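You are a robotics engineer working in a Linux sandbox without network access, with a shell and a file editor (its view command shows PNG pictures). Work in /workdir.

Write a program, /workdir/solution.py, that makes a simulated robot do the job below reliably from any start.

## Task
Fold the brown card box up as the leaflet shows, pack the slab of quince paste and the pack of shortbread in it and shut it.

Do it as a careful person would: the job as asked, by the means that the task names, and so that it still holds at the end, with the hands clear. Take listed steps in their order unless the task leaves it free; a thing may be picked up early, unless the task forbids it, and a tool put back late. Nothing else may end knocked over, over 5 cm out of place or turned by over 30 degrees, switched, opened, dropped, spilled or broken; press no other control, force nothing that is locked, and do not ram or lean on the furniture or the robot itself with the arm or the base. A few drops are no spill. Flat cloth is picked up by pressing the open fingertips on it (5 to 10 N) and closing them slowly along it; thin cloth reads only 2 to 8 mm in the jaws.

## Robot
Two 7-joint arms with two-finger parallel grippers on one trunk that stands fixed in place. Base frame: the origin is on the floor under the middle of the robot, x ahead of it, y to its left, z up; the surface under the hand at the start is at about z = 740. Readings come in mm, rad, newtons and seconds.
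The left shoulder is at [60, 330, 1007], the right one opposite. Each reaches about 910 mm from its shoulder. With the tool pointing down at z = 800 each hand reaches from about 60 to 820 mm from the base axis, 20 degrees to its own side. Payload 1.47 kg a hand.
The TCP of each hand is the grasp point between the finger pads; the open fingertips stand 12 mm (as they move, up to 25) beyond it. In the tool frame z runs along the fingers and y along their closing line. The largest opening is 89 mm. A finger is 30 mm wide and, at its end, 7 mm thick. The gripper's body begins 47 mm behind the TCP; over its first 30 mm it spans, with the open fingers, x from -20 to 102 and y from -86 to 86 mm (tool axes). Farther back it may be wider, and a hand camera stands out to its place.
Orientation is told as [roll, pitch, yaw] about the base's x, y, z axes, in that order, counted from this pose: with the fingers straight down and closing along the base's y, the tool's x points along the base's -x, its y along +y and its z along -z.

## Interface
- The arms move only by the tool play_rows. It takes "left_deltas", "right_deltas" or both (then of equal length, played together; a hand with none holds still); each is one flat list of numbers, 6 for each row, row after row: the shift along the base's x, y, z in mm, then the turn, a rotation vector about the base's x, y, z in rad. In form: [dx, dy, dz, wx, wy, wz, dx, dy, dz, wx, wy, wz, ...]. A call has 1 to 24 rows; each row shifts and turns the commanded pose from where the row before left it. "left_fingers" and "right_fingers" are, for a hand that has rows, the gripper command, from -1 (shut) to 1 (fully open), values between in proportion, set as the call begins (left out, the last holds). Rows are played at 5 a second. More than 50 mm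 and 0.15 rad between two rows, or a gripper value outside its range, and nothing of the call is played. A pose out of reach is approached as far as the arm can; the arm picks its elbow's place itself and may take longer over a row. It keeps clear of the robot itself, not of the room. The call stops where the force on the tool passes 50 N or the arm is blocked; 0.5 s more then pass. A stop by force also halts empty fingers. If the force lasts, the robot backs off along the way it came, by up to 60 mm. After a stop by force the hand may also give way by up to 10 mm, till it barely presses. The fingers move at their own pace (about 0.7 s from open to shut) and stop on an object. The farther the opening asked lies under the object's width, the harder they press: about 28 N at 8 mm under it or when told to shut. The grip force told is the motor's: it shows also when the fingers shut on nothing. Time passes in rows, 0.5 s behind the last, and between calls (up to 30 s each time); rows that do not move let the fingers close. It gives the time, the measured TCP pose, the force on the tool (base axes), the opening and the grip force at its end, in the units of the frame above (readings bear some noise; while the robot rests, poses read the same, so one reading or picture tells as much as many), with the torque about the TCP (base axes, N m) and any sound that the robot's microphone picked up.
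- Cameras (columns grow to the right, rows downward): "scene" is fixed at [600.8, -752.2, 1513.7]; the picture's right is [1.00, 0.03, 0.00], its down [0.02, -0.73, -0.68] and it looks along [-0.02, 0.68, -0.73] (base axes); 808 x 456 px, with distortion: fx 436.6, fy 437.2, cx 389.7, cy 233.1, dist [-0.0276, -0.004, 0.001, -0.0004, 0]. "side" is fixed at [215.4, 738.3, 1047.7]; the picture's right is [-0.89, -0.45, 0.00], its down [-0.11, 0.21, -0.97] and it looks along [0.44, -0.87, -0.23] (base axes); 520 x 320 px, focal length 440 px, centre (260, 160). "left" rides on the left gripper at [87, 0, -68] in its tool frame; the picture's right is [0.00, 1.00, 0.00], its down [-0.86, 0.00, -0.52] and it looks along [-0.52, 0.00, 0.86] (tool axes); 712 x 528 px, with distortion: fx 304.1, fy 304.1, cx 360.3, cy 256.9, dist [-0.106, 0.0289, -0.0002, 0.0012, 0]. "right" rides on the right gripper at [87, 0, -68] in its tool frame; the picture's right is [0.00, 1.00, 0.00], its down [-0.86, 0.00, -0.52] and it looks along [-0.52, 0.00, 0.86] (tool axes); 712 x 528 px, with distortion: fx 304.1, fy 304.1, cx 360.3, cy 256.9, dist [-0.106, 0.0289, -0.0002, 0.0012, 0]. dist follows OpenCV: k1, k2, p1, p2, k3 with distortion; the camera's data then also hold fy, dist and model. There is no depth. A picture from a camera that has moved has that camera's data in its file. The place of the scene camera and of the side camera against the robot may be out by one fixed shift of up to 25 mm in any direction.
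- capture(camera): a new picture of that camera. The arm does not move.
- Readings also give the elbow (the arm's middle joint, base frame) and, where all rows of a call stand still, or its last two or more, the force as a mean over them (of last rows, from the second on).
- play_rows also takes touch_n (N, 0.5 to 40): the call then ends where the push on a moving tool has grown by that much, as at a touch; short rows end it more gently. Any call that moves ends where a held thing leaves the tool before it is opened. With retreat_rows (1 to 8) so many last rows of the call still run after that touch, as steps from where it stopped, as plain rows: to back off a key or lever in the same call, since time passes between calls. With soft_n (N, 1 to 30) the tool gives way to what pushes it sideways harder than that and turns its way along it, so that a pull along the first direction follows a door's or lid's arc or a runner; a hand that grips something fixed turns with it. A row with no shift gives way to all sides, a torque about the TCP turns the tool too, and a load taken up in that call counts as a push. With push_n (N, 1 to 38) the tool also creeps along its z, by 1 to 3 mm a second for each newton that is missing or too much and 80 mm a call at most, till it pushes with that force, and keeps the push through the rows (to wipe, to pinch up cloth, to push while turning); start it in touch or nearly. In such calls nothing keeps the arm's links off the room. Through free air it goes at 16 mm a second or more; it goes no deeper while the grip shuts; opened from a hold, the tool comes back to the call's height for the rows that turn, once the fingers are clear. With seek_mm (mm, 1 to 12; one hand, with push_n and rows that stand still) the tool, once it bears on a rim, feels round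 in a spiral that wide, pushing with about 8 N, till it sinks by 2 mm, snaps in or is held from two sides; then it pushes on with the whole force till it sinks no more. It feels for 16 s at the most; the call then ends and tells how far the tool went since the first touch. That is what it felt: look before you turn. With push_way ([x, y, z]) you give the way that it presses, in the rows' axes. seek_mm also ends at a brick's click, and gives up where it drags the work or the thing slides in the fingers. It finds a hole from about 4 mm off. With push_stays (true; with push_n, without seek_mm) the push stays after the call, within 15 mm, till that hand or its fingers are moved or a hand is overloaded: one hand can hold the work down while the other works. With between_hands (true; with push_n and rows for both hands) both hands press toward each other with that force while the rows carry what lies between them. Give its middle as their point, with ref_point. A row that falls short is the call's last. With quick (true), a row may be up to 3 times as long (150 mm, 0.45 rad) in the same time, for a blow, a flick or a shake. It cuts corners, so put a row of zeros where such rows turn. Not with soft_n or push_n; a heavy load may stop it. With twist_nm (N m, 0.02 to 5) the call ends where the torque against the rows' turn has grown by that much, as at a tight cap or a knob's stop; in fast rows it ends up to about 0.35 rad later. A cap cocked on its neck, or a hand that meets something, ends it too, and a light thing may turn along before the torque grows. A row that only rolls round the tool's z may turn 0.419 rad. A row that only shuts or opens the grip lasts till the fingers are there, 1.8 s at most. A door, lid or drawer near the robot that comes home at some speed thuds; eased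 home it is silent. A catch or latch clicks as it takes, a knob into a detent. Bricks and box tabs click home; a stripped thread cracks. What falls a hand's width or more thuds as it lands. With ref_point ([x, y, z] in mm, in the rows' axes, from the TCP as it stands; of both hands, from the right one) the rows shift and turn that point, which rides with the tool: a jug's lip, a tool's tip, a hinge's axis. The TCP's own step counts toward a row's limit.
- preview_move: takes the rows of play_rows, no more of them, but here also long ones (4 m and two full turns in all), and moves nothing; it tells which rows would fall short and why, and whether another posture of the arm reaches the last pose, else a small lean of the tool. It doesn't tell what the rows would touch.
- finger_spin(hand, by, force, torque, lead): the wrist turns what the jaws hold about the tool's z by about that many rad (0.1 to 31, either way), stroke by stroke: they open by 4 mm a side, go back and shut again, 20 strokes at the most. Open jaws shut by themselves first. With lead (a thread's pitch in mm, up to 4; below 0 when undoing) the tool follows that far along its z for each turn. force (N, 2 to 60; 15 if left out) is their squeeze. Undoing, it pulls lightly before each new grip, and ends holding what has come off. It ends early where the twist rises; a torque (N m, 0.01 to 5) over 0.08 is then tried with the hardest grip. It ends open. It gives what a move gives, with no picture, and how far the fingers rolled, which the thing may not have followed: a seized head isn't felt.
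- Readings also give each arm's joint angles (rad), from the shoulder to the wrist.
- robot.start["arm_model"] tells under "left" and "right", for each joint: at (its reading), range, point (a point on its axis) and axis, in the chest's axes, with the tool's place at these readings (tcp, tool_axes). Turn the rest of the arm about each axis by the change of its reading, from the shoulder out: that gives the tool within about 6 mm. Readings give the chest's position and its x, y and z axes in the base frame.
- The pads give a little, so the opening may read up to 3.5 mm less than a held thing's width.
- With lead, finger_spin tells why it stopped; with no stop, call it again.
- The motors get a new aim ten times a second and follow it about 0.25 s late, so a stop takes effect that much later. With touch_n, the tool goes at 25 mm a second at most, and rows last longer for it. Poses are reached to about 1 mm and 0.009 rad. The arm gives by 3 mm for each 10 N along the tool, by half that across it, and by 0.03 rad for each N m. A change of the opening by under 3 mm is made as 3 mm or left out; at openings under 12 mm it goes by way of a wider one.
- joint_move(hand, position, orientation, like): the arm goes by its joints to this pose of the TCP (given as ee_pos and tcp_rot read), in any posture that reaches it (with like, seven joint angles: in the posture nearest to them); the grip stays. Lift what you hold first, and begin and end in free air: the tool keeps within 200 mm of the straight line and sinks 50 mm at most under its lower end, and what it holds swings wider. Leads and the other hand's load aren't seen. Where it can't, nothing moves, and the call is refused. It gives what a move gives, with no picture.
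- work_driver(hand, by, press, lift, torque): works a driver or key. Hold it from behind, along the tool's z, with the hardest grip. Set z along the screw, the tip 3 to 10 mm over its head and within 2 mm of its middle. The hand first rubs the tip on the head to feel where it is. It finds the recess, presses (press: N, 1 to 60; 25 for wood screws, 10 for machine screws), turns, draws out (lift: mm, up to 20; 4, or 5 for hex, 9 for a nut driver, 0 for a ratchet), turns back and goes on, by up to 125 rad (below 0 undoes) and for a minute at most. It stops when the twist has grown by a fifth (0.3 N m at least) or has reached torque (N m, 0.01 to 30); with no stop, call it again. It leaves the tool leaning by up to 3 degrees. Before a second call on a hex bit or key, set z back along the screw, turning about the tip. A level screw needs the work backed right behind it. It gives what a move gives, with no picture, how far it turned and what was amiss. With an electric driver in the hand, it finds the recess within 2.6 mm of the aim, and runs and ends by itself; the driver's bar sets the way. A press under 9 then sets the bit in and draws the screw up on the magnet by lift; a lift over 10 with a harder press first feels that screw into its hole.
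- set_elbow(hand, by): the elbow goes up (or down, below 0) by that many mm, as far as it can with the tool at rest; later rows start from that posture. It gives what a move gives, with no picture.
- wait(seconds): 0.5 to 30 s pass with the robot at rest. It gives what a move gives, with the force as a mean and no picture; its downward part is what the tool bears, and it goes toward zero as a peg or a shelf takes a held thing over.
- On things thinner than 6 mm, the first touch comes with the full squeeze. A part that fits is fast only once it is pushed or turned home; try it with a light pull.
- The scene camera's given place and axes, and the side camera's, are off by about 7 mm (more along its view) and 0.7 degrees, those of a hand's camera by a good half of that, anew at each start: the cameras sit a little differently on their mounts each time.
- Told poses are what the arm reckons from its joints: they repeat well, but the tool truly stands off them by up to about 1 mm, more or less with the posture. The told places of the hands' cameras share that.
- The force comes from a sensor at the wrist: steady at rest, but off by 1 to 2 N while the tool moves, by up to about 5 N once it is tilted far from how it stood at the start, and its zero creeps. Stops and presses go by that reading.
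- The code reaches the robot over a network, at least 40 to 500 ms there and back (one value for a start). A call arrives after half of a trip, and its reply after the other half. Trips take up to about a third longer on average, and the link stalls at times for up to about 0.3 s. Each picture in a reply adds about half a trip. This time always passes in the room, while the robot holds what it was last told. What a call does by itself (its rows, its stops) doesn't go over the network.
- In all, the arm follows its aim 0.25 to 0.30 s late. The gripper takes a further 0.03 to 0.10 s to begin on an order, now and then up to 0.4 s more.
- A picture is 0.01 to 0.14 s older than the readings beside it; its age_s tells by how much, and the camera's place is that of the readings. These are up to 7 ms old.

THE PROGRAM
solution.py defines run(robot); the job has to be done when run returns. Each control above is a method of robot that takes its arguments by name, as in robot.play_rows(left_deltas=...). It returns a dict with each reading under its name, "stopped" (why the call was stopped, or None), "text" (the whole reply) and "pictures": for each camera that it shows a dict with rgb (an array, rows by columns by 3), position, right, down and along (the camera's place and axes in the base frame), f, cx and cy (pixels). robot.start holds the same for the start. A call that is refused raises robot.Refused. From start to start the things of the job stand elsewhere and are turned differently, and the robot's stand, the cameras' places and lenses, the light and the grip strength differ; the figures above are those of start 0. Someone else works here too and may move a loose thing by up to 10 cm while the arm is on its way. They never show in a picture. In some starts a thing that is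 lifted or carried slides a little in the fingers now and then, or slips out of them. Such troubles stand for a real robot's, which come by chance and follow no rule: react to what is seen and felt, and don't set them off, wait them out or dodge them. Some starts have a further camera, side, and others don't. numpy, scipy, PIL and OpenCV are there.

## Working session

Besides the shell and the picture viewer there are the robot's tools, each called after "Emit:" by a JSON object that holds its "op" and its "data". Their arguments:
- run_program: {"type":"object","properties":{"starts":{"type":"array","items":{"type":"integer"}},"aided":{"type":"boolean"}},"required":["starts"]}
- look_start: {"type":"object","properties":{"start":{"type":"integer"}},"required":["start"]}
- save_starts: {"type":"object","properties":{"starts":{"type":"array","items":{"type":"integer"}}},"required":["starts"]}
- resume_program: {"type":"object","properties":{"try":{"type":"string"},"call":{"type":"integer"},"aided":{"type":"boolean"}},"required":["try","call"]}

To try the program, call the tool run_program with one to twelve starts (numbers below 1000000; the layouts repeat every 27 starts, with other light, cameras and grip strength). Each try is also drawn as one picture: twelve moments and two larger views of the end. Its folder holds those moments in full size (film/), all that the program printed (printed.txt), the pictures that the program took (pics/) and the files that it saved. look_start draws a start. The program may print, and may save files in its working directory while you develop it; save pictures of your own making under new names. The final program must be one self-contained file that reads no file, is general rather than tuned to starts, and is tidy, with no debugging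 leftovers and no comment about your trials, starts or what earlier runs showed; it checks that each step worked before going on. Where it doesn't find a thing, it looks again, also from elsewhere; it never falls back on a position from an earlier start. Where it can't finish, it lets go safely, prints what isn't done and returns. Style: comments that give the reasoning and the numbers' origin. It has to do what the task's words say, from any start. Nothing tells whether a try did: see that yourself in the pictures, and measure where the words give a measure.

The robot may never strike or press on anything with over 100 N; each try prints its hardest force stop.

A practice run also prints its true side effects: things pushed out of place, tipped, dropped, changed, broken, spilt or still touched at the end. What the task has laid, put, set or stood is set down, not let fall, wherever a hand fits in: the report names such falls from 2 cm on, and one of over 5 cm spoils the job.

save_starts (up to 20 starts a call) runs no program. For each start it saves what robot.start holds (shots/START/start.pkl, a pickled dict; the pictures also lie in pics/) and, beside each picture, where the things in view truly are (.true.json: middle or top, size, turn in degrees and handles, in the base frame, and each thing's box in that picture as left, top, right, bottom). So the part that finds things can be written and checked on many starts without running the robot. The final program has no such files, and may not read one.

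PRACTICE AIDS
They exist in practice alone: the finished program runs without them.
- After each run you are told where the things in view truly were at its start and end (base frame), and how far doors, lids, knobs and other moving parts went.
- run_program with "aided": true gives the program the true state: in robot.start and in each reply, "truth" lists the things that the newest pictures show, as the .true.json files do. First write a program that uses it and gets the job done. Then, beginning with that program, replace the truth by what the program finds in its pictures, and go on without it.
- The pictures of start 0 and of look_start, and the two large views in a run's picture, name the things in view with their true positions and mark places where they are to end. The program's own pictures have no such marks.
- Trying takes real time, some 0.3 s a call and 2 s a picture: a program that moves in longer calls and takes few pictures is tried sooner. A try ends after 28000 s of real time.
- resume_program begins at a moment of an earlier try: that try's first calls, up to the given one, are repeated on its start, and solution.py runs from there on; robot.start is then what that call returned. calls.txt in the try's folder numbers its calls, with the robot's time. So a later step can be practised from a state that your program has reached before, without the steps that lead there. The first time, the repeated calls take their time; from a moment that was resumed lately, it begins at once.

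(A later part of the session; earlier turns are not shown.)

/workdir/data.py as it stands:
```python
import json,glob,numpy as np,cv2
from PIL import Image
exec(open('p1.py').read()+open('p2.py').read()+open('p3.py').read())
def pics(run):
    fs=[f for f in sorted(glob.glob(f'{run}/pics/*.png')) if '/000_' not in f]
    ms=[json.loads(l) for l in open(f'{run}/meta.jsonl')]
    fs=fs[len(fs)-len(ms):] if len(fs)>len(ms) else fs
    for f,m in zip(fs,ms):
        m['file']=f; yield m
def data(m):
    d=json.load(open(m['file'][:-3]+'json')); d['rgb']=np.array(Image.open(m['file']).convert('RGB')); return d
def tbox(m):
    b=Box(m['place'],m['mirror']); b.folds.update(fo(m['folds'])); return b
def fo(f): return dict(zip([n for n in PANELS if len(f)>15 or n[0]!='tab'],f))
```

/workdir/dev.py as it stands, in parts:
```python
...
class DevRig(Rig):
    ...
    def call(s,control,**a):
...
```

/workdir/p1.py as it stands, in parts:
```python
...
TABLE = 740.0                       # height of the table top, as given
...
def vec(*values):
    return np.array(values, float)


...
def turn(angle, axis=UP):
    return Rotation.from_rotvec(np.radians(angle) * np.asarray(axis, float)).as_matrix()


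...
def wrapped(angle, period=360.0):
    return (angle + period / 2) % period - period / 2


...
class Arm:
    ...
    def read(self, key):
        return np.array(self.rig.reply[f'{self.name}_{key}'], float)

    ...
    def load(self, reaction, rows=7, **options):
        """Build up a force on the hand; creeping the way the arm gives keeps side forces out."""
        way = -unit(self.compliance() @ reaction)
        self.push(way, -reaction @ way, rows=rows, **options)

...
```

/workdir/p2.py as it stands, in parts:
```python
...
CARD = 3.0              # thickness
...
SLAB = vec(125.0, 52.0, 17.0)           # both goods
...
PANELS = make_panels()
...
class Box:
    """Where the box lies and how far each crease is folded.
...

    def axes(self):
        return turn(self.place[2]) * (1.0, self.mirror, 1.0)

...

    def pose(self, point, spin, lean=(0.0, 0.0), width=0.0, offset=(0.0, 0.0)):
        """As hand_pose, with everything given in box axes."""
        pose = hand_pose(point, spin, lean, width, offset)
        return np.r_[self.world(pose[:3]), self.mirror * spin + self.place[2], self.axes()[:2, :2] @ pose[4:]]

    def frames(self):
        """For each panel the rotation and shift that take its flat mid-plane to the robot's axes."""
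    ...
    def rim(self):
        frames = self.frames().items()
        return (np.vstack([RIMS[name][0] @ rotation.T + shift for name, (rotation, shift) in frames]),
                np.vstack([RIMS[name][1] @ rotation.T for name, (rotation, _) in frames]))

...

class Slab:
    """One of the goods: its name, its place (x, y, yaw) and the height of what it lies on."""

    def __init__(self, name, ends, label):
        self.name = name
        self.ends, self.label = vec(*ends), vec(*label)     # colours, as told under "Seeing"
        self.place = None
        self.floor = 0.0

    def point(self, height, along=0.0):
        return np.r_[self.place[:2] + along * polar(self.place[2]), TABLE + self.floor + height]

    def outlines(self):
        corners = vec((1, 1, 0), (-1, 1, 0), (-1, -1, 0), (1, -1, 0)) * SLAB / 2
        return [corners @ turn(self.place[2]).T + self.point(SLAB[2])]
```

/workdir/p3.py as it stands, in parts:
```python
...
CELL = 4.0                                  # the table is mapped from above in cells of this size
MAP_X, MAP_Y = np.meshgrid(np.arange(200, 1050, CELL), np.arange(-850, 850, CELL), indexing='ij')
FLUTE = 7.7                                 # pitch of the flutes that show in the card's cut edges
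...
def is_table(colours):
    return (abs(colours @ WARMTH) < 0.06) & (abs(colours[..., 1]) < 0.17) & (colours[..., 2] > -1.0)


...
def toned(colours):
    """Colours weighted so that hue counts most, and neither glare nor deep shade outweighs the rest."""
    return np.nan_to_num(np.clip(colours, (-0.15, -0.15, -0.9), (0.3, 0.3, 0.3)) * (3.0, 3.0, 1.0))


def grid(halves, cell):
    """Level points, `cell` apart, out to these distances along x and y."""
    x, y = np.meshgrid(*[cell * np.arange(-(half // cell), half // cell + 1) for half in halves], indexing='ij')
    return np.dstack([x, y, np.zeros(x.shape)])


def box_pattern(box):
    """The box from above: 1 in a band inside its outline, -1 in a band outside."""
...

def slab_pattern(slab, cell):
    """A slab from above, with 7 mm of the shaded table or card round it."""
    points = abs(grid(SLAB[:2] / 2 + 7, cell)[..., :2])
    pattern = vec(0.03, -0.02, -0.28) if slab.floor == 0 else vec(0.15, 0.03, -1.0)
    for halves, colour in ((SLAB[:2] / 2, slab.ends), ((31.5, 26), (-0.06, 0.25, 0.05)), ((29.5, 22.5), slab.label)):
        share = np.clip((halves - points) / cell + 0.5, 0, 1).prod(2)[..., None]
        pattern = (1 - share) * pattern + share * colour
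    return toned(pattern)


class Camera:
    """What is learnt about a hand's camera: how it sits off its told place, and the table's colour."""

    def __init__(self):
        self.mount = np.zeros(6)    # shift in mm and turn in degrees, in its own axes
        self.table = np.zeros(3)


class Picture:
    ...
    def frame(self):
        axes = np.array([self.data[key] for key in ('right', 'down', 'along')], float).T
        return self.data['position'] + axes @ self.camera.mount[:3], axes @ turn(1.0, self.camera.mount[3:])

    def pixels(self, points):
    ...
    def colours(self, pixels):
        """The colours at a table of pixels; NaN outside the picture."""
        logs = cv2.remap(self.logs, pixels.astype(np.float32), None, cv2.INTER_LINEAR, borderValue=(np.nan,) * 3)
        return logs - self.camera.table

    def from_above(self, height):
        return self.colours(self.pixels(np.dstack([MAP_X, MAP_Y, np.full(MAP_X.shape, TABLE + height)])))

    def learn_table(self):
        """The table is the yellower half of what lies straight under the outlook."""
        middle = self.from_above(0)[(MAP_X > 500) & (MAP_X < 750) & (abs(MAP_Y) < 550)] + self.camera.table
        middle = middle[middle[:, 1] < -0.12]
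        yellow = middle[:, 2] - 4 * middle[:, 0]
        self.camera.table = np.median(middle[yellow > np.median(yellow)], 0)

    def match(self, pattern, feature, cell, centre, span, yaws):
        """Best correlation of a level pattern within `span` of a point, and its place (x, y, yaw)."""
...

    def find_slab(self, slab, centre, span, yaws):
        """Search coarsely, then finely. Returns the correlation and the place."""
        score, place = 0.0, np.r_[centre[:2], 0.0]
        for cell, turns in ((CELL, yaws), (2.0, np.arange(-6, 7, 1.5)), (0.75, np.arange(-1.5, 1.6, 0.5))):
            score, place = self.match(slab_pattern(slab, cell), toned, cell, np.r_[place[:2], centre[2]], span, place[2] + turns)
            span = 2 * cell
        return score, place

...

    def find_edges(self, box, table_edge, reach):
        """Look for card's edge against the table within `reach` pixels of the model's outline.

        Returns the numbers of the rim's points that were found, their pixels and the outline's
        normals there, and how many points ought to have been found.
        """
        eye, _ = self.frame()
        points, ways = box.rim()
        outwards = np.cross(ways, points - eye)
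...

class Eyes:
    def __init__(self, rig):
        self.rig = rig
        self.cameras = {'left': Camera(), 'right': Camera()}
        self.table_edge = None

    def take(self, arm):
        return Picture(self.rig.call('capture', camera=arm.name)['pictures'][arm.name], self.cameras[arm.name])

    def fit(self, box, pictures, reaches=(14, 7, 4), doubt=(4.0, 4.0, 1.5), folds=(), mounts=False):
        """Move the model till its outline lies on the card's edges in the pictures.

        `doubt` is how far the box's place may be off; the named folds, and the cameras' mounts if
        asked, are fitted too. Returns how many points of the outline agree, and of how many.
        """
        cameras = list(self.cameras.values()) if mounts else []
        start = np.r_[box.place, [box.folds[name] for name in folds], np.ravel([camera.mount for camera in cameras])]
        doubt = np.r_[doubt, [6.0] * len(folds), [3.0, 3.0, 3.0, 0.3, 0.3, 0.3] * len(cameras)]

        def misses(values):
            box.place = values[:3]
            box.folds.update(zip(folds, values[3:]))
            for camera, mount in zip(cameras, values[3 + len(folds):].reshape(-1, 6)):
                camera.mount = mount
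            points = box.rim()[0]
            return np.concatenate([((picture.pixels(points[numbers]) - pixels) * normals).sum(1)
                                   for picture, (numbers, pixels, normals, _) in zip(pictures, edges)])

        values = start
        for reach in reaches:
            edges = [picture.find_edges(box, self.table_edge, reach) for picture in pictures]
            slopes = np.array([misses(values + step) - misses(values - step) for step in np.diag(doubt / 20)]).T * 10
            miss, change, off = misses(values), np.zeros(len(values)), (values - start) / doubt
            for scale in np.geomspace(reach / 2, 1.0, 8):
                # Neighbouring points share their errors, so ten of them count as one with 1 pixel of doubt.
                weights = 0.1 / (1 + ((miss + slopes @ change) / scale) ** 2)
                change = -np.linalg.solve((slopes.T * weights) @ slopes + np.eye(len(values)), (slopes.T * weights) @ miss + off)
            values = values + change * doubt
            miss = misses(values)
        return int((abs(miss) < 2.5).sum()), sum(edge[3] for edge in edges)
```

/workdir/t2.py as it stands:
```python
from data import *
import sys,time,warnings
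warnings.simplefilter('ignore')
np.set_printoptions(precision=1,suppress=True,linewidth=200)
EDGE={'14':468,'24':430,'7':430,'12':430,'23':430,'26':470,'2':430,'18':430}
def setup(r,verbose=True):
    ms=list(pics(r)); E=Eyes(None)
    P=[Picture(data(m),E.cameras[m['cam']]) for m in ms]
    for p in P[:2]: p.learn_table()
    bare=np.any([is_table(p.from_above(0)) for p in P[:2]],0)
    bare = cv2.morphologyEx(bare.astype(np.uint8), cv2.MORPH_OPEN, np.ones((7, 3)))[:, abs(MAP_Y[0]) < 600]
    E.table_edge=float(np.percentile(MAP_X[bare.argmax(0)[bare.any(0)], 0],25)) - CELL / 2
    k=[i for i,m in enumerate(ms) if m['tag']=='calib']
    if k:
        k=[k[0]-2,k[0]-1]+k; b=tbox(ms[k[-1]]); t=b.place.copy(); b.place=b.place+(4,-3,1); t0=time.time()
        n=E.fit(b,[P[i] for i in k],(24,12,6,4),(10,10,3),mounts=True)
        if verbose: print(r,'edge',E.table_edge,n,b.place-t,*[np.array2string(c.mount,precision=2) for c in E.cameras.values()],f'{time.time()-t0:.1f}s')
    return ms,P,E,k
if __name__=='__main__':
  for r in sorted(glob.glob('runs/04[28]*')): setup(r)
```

View /workdir/m.png

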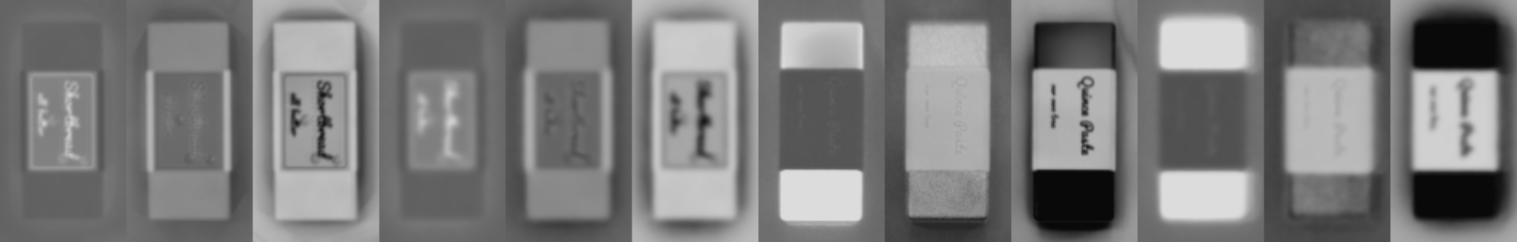

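```bash
cd /workdir && cat > t13.py <<'E'
import json,glob,numpy as np
for s in range(27):
    T={}
    for f in glob.glob(f'shots/{s}/pics/*.true.json'):
        t=json.load(open(f)); t=t['things'] if isinstance(t,dict) else t
        T.update({x['name']:x for x in t})
    o=[k for k in T if 'card box' not in k]
    if s==0: print([T[k] for k in o])
    print(s,*[f"{k[:5]}({T[k].get('centre',T[k].get('top'))[0]:.0f},{T[k].get('centre',T[k].get('top'))[1]:.0f},{T[k].get('yaw',0):.0f})" for k in sorted(o)+['brown card box']])
E
python3 t13.py; cat lay.py | head -30
```

```text
[{'name': 'slab of quince paste', 'centre': [622.0, -420.0, 748.0], 'size': [125.0, 52.0, 17.0], 'yaw': -53.0, 'tilt': 0, 'foot_top_z': [740.0, 757.0]}, {'name': 'pack of shortbread', 'centre': [656.0, 320.0, 748.0], 'size': [125.0, 52.0, 17.0], 'yaw': -168.0, 'tilt': 0, 'foot_top_z': [740.0, 757.0], 'box': [458, 193, 513, 302]}]
0 pack (656,320,-168) slab (622,-420,-53) brown(608,-78,7)
1 pack (545,409,-76) slab (650,-476,33) brown(572,-37,-7)
2 pack (682,365,0) slab (696,-336,-7) brown(645,9,34)
3 pack (639,388,81) slab (636,-435,22) brown(613,-29,-7)
4 pack (462,196,-32) slab (491,-586,100) brown(572,-260,3)
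5 pack (627,379,-13) slab (723,-504,-29) brown(562,-204,7)
6 pack (647,301,156) slab (766,-441,172) brown(647,-84,39)
7 pack (721,307,-8) slab (611,-453,-56) brown(602,-91,-15)
8 pack (622,402,103) slab (645,-413,92) brown(653,-19,10)
9 pack (706,264,-105) slab (549,-515,104) brown(517,-196,12)
10 pack (679,249,-151) slab (723,-553,89) brown(570,-191,17)
11 pack (638,410,-109) slab (638,-375,156) brown(603,-88,-16)
12 pack (592,476,-51) slab (827,-310,92) brown(643,41,1)
13 pack (687,448,176) slab (695,-311,97) brown(605,46,-11)
14 pack (558,351,162) slab (681,-362,16) brown(652,77,159)
15 pack (652,403,131) slab (614,-429,-144) brown(602,-15,165)
16 pack (608,281,-95) slab (689,-569,-19) brown(576,-244,-15)
17 pack (600,328,31) slab (694,-493,51) brown(559,-123,1)
18 pack (567,227,66) slab (564,-538,-29) brown(611,-92,138)
19 pack (540,364,94) slab (574,-424,-53) brown(622,55,160)
20 pack (694,221,-158) slab (678,-569,-81) brown(538,-179,9)
21 pack (687,302,91) slab (486,-430,0) brown(631,-96,8)
22 pack (648,440,117) slab (614,-387,-27) brown(653,-36,-5)
23 pack (504,468,-66) slab (621,-382,33) brown(508,46,-165)
24 pack (546,297,-105) slab (710,-439,-77) brown(486,-178,11)
25 pack (808,243,-112) slab (609,-445,-158) brown(583,-139,2)
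26 pack (644,198,-50) slab (772,-604,26) brown(636,-243,16)
import json,glob,pickle,numpy as np
def layout(s):
    T={}
    for f in glob.glob(f'shots/{s}/pics/*.true.json'):
        for t in json.load(open(f))['things']: T[t['name'].replace('brown card box','').strip()]=t
    c=np.array(T['']['centre']); V={'lid':(0,223),'back wall':(0,114),'lid flap':(0,328),'front wall':(0,-114),'inner wall':(0,-175),'left side':(-114,0),'right side':(114,0),'left front ear':(-114,-112),'right front ear':(114,-112),'left back ear':(-114,112),'right back ear':(114,112)}
    z=sum(complex(*(np.array(T[k]['centre'])-c)[:2])*complex(*V[k]).conjugate() for k in V if k in T)
    return T,c,np.degrees(np.angle(z))
if __name__=='__main__':
  for s in range(27):
    T,c,yaw=layout(s); st=pickle.load(open(f'shots/{s}/start.pkl','rb'))
    f=lambda k:('%4d %4d %4d'%(*T[k]['centre'][:2],(T[k]['yaw']+90)%180-90)) if k in T else '   ?    ?    ?'
    print('%2d box %4d %4d %4d | q'%(s,c[0],c[1],yaw),f('slab of quince paste'),'| s',f('pack of shortbread'),'| L',*np.round(st['left_ee_pos']).astype(int),'R',*np.round(st['right_ee_pos']).astype(int),'side' if 'side' in st['pictures'] else '')
```

```bash
cd /workdir && python3 - <<'E'
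from PIL import Image,ImageDraw
W=Image.new('RGB',(4*440,3*250))
for k,s in enumerate([12,25,6,7,26,5,9,20,24,13,2,21]):
    im=Image.open(f'shots/{s}/pics/000_scene.png').convert('RGB').crop((250,60,760,350)).resize((440,250)); ImageDraw.Draw(im).text((3,3),str(s),fill=(255,0,0)); W.paste(im,(440*(k%4),250*(k//4)))
W.save('m.png')
E
```

```text
(no output)
```

View /workdir/m.png

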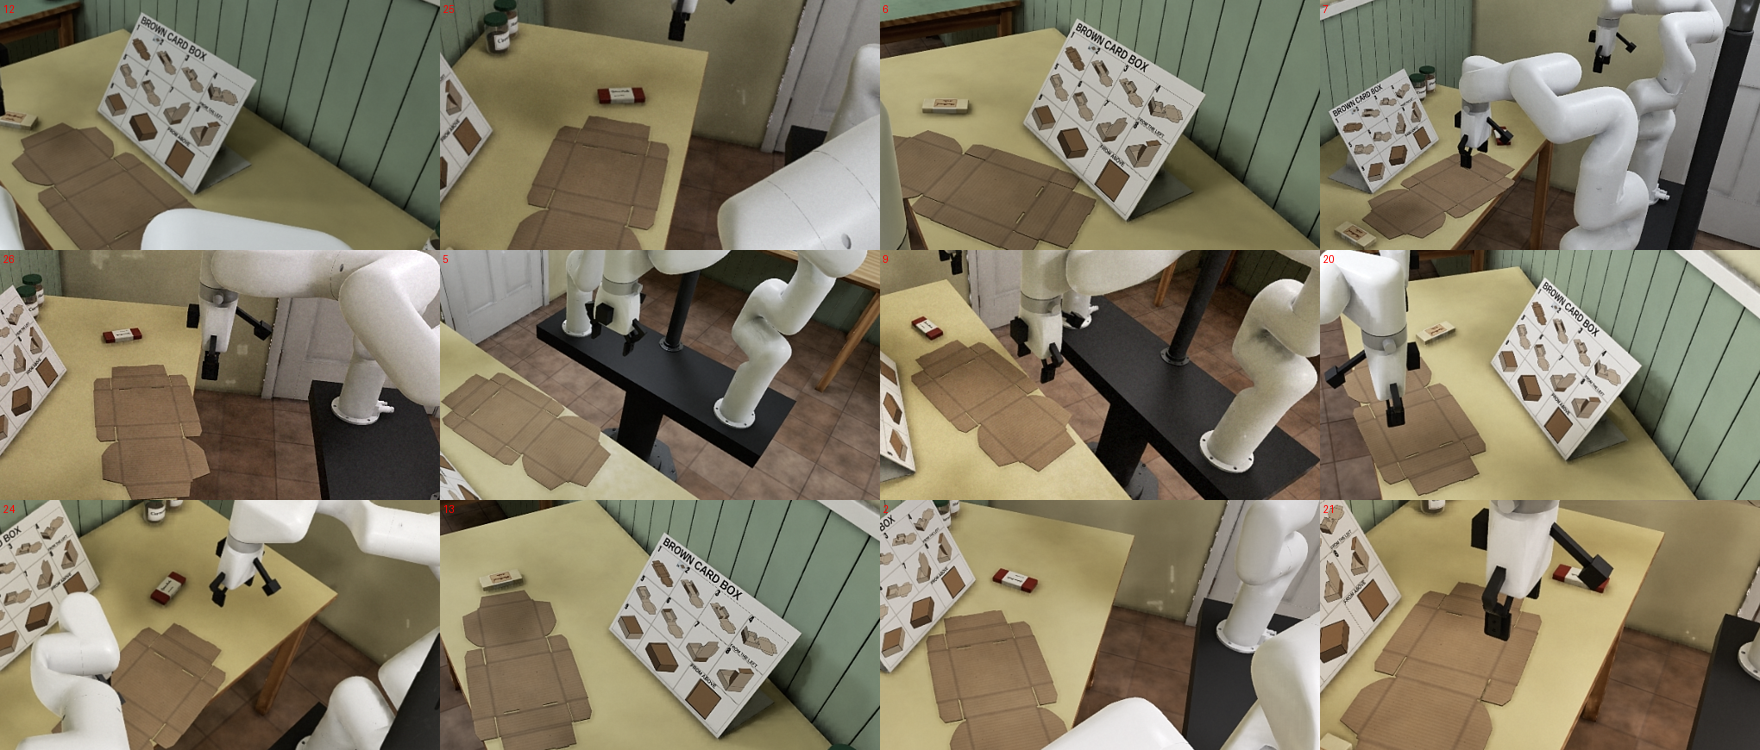

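```bash
cd /workdir && cat > t14.py <<'E'
from t2 import *
sh=lambda n: n[:2].upper() if isinstance(n,str) else n[0][0].upper()+'nf'[n[1]>0]+('FB'[n[2]>0] if len(n)>2 else '')
ims=[]
for r in ['runs/048_start14','runs/048_start24']:
    ms,P,E,k=setup(r,False); prev={}
    for m,p in zip(ms,P):
        b=tbox(m); ch=' '.join(f'{sh(n)}{a:.0f}' for n,a in b.folds.items() if abs(a-prev.get(n,0))>1.5); prev=b.folds
        if ch: print(m['tag'],ch,end=' | ')
        if r.endswith('14') and m['tag'] in('walltop','prepinch','backwall','preshut','shut'):
            im=p.data['rgb'].copy()
            for a in p.pixels(b.rim()[0]): cv2.circle(im,tuple(a.clip(-9,999).round().astype(int).tolist()),0,(0,0,255),-1)
            n,px,nr,c=p.find_edges(b,E.table_edge,6)
            for a in px: cv2.circle(im,tuple(a.round().astype(int).tolist()),1,(255,0,0),-1)
            ims.append(im[:430])
    print()
Image.fromarray(cv2.resize(np.vstack([np.hstack(ims[:3]),np.hstack(ims[3:6])]),None,fx=.85,fy=.85,interpolation=cv2.INTER_AREA)).save('m.png')
E
python3 t14.py
```

```text
prised Sf15 | folded Sf81 | prised Sn20 | folded Sn82 | ear EnF86 | ear Sf79 EfF85 | ear EfB88 | ear EnB88 | prised TO12 | walltop FR34 TO45 IN2 | tucked FR90 TO74 IN105 Sn88 EnF90 Sf88 EfF90 | tray TO80 IN99 | prised Wf17 | folded Wf91 | prised Wn18 | folded Wn91 | prised FL22 | folded FL62 | backwall FL58 | slab BA22 | shut BA88 LI92 FL87 EnB90 EfB90 | 
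prised Sf16 | folded Sf81 | prised Sn18 | folded Sn82 | ear EnF85 | ear Sf79 EfF86 | ear EfB88 | ear EnB87 | prised TO8 | walltop FR34 TO45 IN2 | tucked FR90 TO75 IN104 Sn88 EnF90 Sf88 EfF90 | tray TO80 IN99 | prised Wf18 | folded Wf91 | prised Wn18 | folded Wn92 | prised FL21 | folded FL62 | backwall FL58 | slab BA23 | shut BA88 LI93 FL87 EnB90 EfB90 | 
```

View /workdir/m.png

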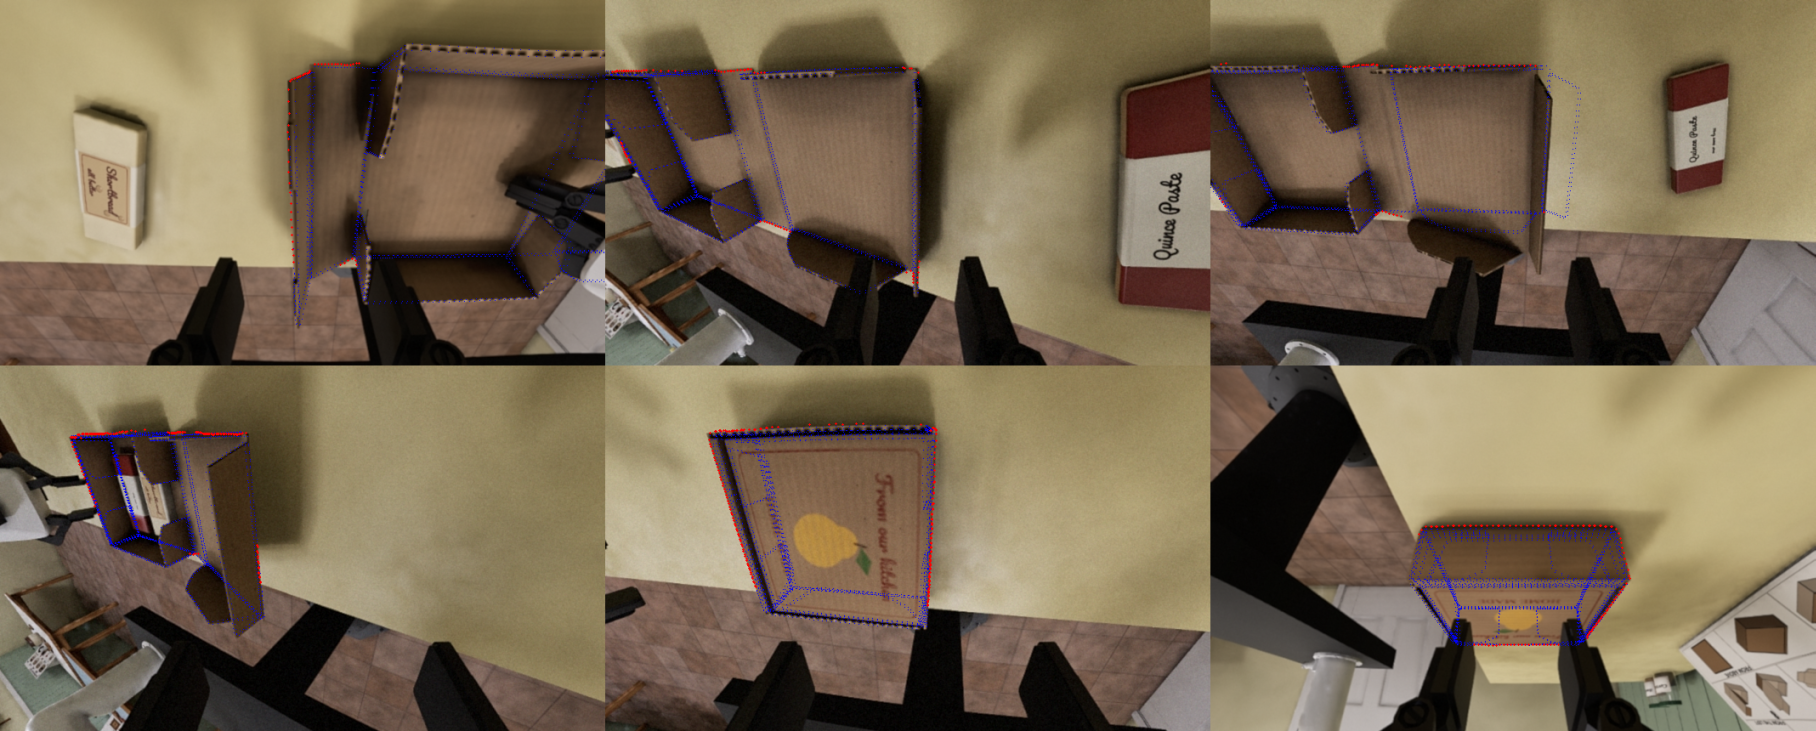

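```bash
cd /workdir && python3 - <<'E'
s=open('p3.py').read()
a=s.index('def slab_pattern'); b=s.index('class Camera')
s=s[:a]+'''def slab_pattern(slab, cell):
    """A slab from above, with 7 mm of the shaded table or card round it."""
    points = abs(grid(SLAB[:2] / 2 + 7, cell)[..., :2])
    pattern = vec(0.03, -0.03, -0.3) if slab.floor == 0 else vec(0.12, 0.03, -0.8)
    for halves, colour in slab.looks:
        share = np.clip((halves - points) / cell + 0.5, 0, 1).prod(2)[..., None]
        pattern = (1 - share) * pattern + share * colour
    return toned(pattern)


'''+s[b:]
a=s.index('    def find_slab'); b=s.index('    def find_edges')
s=s[:a]+'''    def find_slab(self, slab, centre, span):
        """Search coarsely, then finely. Returns the correlation, or 0 if the hues are wrong, and the place."""
        place = np.r_[centre, 0.0]
        for cell, turns in ((CELL, np.arange(0, 180, 7.5)), (2.0, np.arange(-6, 7, 1.5)), (1.0, np.arange(-1.5, 2, 0.5))):
            pattern = slab_pattern(slab, cell)
            score, place = self.match(pattern, toned, cell, np.r_[place[:2], slab.top()], span, place[2] + turns)
            span = 2 * cell
        points = grid(SLAB[:2] / 2 + 7, cell) @ turn(place[2]).T + (*place[:2], slab.top())
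        hues = (toned(self.colours(self.pixels(points))) - pattern)[7:-7, 7:-7, :2]
        return score * (np.median(np.linalg.norm(hues, axis=2)) < 0.42), place

    def flutes(self, box, name):
        """Contrast of the row of flutes along where the model has this panel's outer edge."""
        corners = PANELS[name][3]
        corners = corners[abs(corners[:, 0]) == abs(corners[:, 0]).max()]
        edge = np.linspace(*corners, int(np.linalg.norm(corners[1] - corners[0]) / (FLUTE / 8)))[4:-4]
        rotation, shift = box.frames()[name]
        light = self.colours(self.pixels(edge @ rotation.T + shift)[None])[0, :, 2]
        ripple = np.minimum(abs(light[4:-4] - (light[:-8] + light[8:]) / 2), 0.5)
        seen = np.isfinite(ripple) & (np.maximum(light[4:-4], light[8:]) > -1.3)
        return ripple[seen].sum() / max(seen.sum(), len(ripple) / 2)

'''+s[b:]
a=s.index('class Eyes')
s=s[:a]+'''class Eyes:
    """The two hand cameras, and what they have shown of the table."""

    def __init__(self, rig):
        self.rig = rig
        self.cameras = {'left': Camera(), 'right': Camera()}
        self.table_edge = None      # its x; the edge runs along y
        self.bare = None            # the map's cells where nothing stands

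    def take(self, arm):
        return Picture(self.rig.call('capture', camera=arm.name)['pictures'][arm.name], self.cameras[arm.name])

    def map_table(self, pictures):
        if self.table_edge is None:
            for picture in pictures:
                picture.learn_table()
        self.bare = np.any([is_table(picture.from_above(0)) for picture in pictures], 0)
        if self.table_edge is None:
            # The blank may hide much of the edge, so the nearer cells count.
            bare = cv2.morphologyEx(self.bare.astype(np.uint8), cv2.MORPH_OPEN, np.ones((7, 3)))[:, abs(MAP_Y[0]) < 600]
            self.table_edge = np.percentile(MAP_X[bare.argmax(0)[bare.any(0)], 0], 25) - CELL / 2

    def fit(self, box, pictures, share, doubt=(4.0, 4.0, 1.5), mounts=False):
        """Move the model till its outline lies on the card's edges in the pictures.

        `doubt` is how far the box's place may be off. The bent creases are fitted too, and if asked
        the cameras' mounts. Returns False, and changes nothing, unless `share` of the outline is found.
        """
        folds = [name for name in PANELS if box.folds[name]]
        cameras = list(self.cameras.values()) if mounts else []
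        start = np.r_[box.place, [box.folds[name] for name in folds], np.ravel([camera.mount for camera in cameras])]
        doubt = np.r_[doubt, [3.0] * len(folds), [4.0, 4.0, 4.0, 0.3, 0.3, 0.3] * len(cameras)]

        def misses(values):
            box.place = values[:3]
            box.folds.update(zip(folds, values[3:]))
            for camera, mount in zip(cameras, values[3 + len(folds):].reshape(-1, 6)):
                camera.mount = mount
            points = box.rim()[0]
            return np.concatenate([((picture.pixels(points[numbers]) - pixels) * normals).sum(1)
                                   for picture, (numbers, pixels, normals, _) in zip(pictures, edges)])

        values = start
        for reach in (24, 14, 7, 4) if mounts else (14, 7, 4):
            edges = [picture.find_edges(box, self.table_edge, reach) for picture in pictures]
            slopes = np.array([misses(values + step) - misses(values - step) for step in np.diag(doubt / 20)]).T * 10
            miss, change, off = misses(values), np.zeros(len(values)), (values - start) / doubt
            for scale in np.geomspace(reach / 2, 1.0, 8):
                # Neighbouring points share their errors, so ten of them count as one with 1 pixel of doubt.
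                weights = 0.1 / (1 + ((miss + slopes @ change) / scale) ** 2)
                change = -np.linalg.solve((slopes.T * weights) @ slopes + np.eye(len(values)), (slopes.T * weights) @ miss + off)
            values = values + change * doubt
            miss = misses(values)
        self.counts = (abs(miss) < 2.5).sum(), sum(edge[3] for edge in edges)
        if (abs(miss) < 2.5).sum() >= max(20, share * sum(edge[3] for edge in edges)):
            return True
        misses(start)
        return False

    def find_box(self, box, pictures):
        """Find the box in pictures from the outlook, wherever it lies."""
        flat = box.is_flat()
        if not flat and self.fit(box, pictures, 0.5):
            return True
        yaws = np.arange(0, 360, 4) if flat else box.place[2] + 90 * (1 - box.mirror) + np.arange(-48, 49, 4)
        matches = [picture.match(box_pattern(box), cardness, CELL, vec(600, 0, TABLE + CARD), 400, yaws) for picture in pictures]
        x, y, yaw = max(matches, key=lambda match: match[0])[1]
        box.place, box.mirror = vec(x, y, wrapped(yaw, 180)), 1.0 if abs(wrapped(yaw)) < 90 else -1.0
        return self.fit(box, pictures, 0.7 if flat else 0.5, (15.0, 15.0, 4.0), mounts=flat)

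    def find_slab(self, slab, pictures, centre, span):
        """Look for a slab within `span` of a place; its own place changes only if it is found."""
        score, place = max((picture.find_slab(slab, centre, span) for picture in pictures), key=lambda match: match[0])
        self.score = score
        if score > 0.5:
            slab.place = place
        return score > 0.5

    def measure_fold(self, box, name, picture, angles):
        """Try the angles for one crease, and keep the best. Returns it, or None if none fits.

        Sides, ears and wings are told by the flutes in their outer edge (contrast 0.35 or more,
        against 0.17 where there is no edge); the other panels by their outline.
        """
        before, fluted, scores = box.folds[name], not isinstance(name, str), []
        for box.folds[name] in angles:
            scores.append(picture.flutes(box, name) if fluted else len(picture.find_edges(box, self.table_edge, 2)[0]))
        scores = np.array(scores, float) - (0 if fluted else np.median(scores))
        self.score = scores.max()
        if scores.max() < (0.25 if fluted else 8):
            box.folds[name] = before
            return None
        weights = np.maximum(scores - 0.7 * scores.max(), 0)
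        box.folds[name] = weights @ angles / weights.sum()
        return box.folds[name]


'''
open('p3.py','w').write(s)
s=open('p2.py').read()
a=s.index('class Slab'); b=s.index('    def point(self')
s=s[:a]+'''# How the goods look from above: rectangles (half length, half width) one over the other, each with
# its colour as told under "Seeing". Both have a white sleeve; the shortbread's has a framed label.
QUINCE = [((62.5, 26), (0.7, 0.1, -1.1)), ((31.5, 26), (-0.04, 0.2, -0.05))]
SHORTBREAD = [((62.5, 26), (-0.01, 0.09, 0.02)), ((31.5, 26), (-0.03, 0.19, 0.0)), ((30.5, 22.5), (0.06, 0.02, -0.15)),
              ((29.2, 21.2), (0.18, 0.03, -0.42)), ((27.7, 19.7), (0.09, 0.02, -0.24))]


class Slab:
    """One of the goods: its name, its place (x, y, yaw) and the height of what it lies on."""

    def __init__(self, name, looks):
        self.name, self.looks = name, looks
        self.place = None
        self.floor = 0.0

    def top(self):
        return TABLE + self.floor + SLAB[2]

'''+s[b:]
s=s.replace('''    def axes(self):''','''    def is_flat(self):
        return not any(self.folds.values())

    def axes(self):''')
s=s.replace('''    def pose(self, point, spin''','''    def local(self, place):
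        """A level place in box axes."""
        return (place[:2] - self.place[:2]) @ self.axes()[:2, :2]

    def pose(self, point, spin''')
open('p2.py','w').write(s)
s=open('t2.py').read()
s=s.replace("n=E.fit(b,[P[i] for i in k],(24,12,6,4),(10,10,3),mounts=True)","E.fit(b,[P[i] for i in k],0.8,(10,10,3),mounts=True); n=E.counts")
open('t2.py','w').write(s)
E
cat > t15.py <<'E'
from t2 import *
import collections
R=collections.defaultdict(list)
G=[Slab('slab of quince paste',QUINCE),Slab('pack of shortbread',SHORTBREAD)]
for r in sorted(glob.glob('runs/04[278]*')):
    ms,P,E,k=setup(r,False); cnt=collections.Counter()
    if '047' in r:
        for c,c0 in zip(E.cameras.values(),setup('runs/042_start2',False)[2].cameras.values()): c.mount=c0.mount
    for i,(m,p) in enumerate(zip(ms,P)):
        j=cnt[m['tag']]; cnt[m['tag']]+=1; b=tbox(m); t=b.place.copy()
        if m['tag']=='backwall': b.folds['back']=22.5
        T=None
        if m['tag']=='folded' and b.folds['flap']>30: T='flap',np.arange(20,101,2.)
        if m['tag'] in('backwall','preshut'): T='back',np.arange(0,46,1.)
        if m['tag']=='prepinch': T='back',np.arange(-4,46,1.)
        if m['tag']=='shut': T='lid',np.arange(50,97,1.)
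        if m['tag']=='walltop': T='top',np.arange(0,90,2.)
        if T: a0=b.folds[T[0]]; a=E.measure_fold(b,T[0],p,T[1]); R[m['tag'],T[0],j].append((99 if a is None else a-a0,E.score))
        if m['tag']=='survey' and m['cam']=='right':
            E2=Eyes(None); Q=[Picture(x.data,E2.cameras[c]) for x,c in zip(P[i-1:i+1],('left','right'))]; E2.map_table(Q)
            if not b.folds['front']>80: b=Box()
            else: b.place=b.place+(40,-50,9)
            ok=E2.find_box(b,Q); R['box',b.is_flat()].append((*(b.place-t),ok,10*E2.counts[0]/E2.counts[1]))
            for g in G:
                g.floor=0; t=m['T'].get(g.name) or ms[i-1]['T'][g.name]; ok=E2.find_slab(g,Q,vec(620,0),750); d=g.place-(*t['centre'][:2],t['yaw']); d[2]=wrapped(d[2],180); R['survey',g.name[:4]].append((*d,E2.score*10))
        for g in G:
            if g.name not in m['T']: continue
            t=m['T'][g.name]; g.floor=round(t['centre'][2]-748.5)*(t['centre'][2]>750)
            if m['tag'] in('slab','placed','inhand') and np.linalg.norm(p.frame()[0]-t['centre'])<260:
                sc,pl=p.find_slab(g,vec(*t['centre'][:2])+(9,-7),120); d=pl-(*t['centre'][:2],t['yaw']); d[2]=wrapped(d[2],180); R[m['tag'],g.name[:4]].append((*d,sc*10))
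        if m['tag'] in('calib','preear','folded'):
            for g in G:
                g.floor=0; sc,pl=p.find_slab(g,b.place[:2],120); R['none',g.name[:4]].append((sc*10,))
for key in sorted(R,key=str):
    v=np.array(R[key]); print(key,len(v),'min',v.min(0),'max',v.max(0))
E
time python3 t15.py
```

```text
('backwall', 'back', 0) 3 min [-1.3 34. ] max [-1.1 52. ]
('box', False) 1 min [-182.6 -279.3    1.     0.     1.7] max [-182.6 -279.3    1.     0.     1.7]
('box', True) 27 min [-2.  -2.9 -0.2  1.   7.4] max [2.9 3.5 0.2 1.  9.9]
('folded', 'flap', 2) 1 min [ 0.3 39. ] max [ 0.3 39. ]
('folded', 'flap', 4) 2 min [-0.4 36. ] max [-0. 41.]
('inhand', 'pack') 3 min [-0.  0.  0.  5.] max [0.  1.  0.5 5.5]
('inhand', 'slab') 6 min [-2.  -1.1 -0.5  7.7] max [1.  1.9 1.  8.2]
('none', 'pack') 100 min [0.] max [3.5]
('none', 'slab') 100 min [0.] max [5.4]
('placed', 'pack') 3 min [-2.  -0.1  0.   8. ] max [-1.   1.   0.5  8.6]
('placed', 'slab') 6 min [-3.   0.  -0.5  7.5] max [-0.   1.   0.5  9.3]
('prepinch', 'back', 0) 3 min [-0.5 36. ] max [24.3 66. ]
('preshut', 'back', 0) 3 min [-0.2 54. ] max [-0. 90.]
('shut', 'lid', 0) 3 min [-5.2 58. ] max [ -1.3 106. ]
('shut', 'lid', 1) 3 min [-4.7 26. ] max [-0.5 43. ]
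('slab', 'pack') 20 min [-4.  -3.1 -1.   4.8] max [-0.   1.3  1.   7.4]
('slab', 'slab') 10 min [-1.3 -0.6 -0.5  6.3] max [-0.1  0.8  0.5  8.9]
('survey', 'pack') 28 min [-3.2 -2.8 -0.5  3. ] max [2.3 6.7 0.5 8. ]
('survey', 'slab') 28 min [-3.1 -3.  -0.5  0. ] max [2.1 5.6 0.5 9.2]
('walltop', 'top', 0) 7 min [-0.8 25. ] max [ 1.2 37. ]
real	2m52.543s
user	2m57.615s
sys	0m3.965s
```

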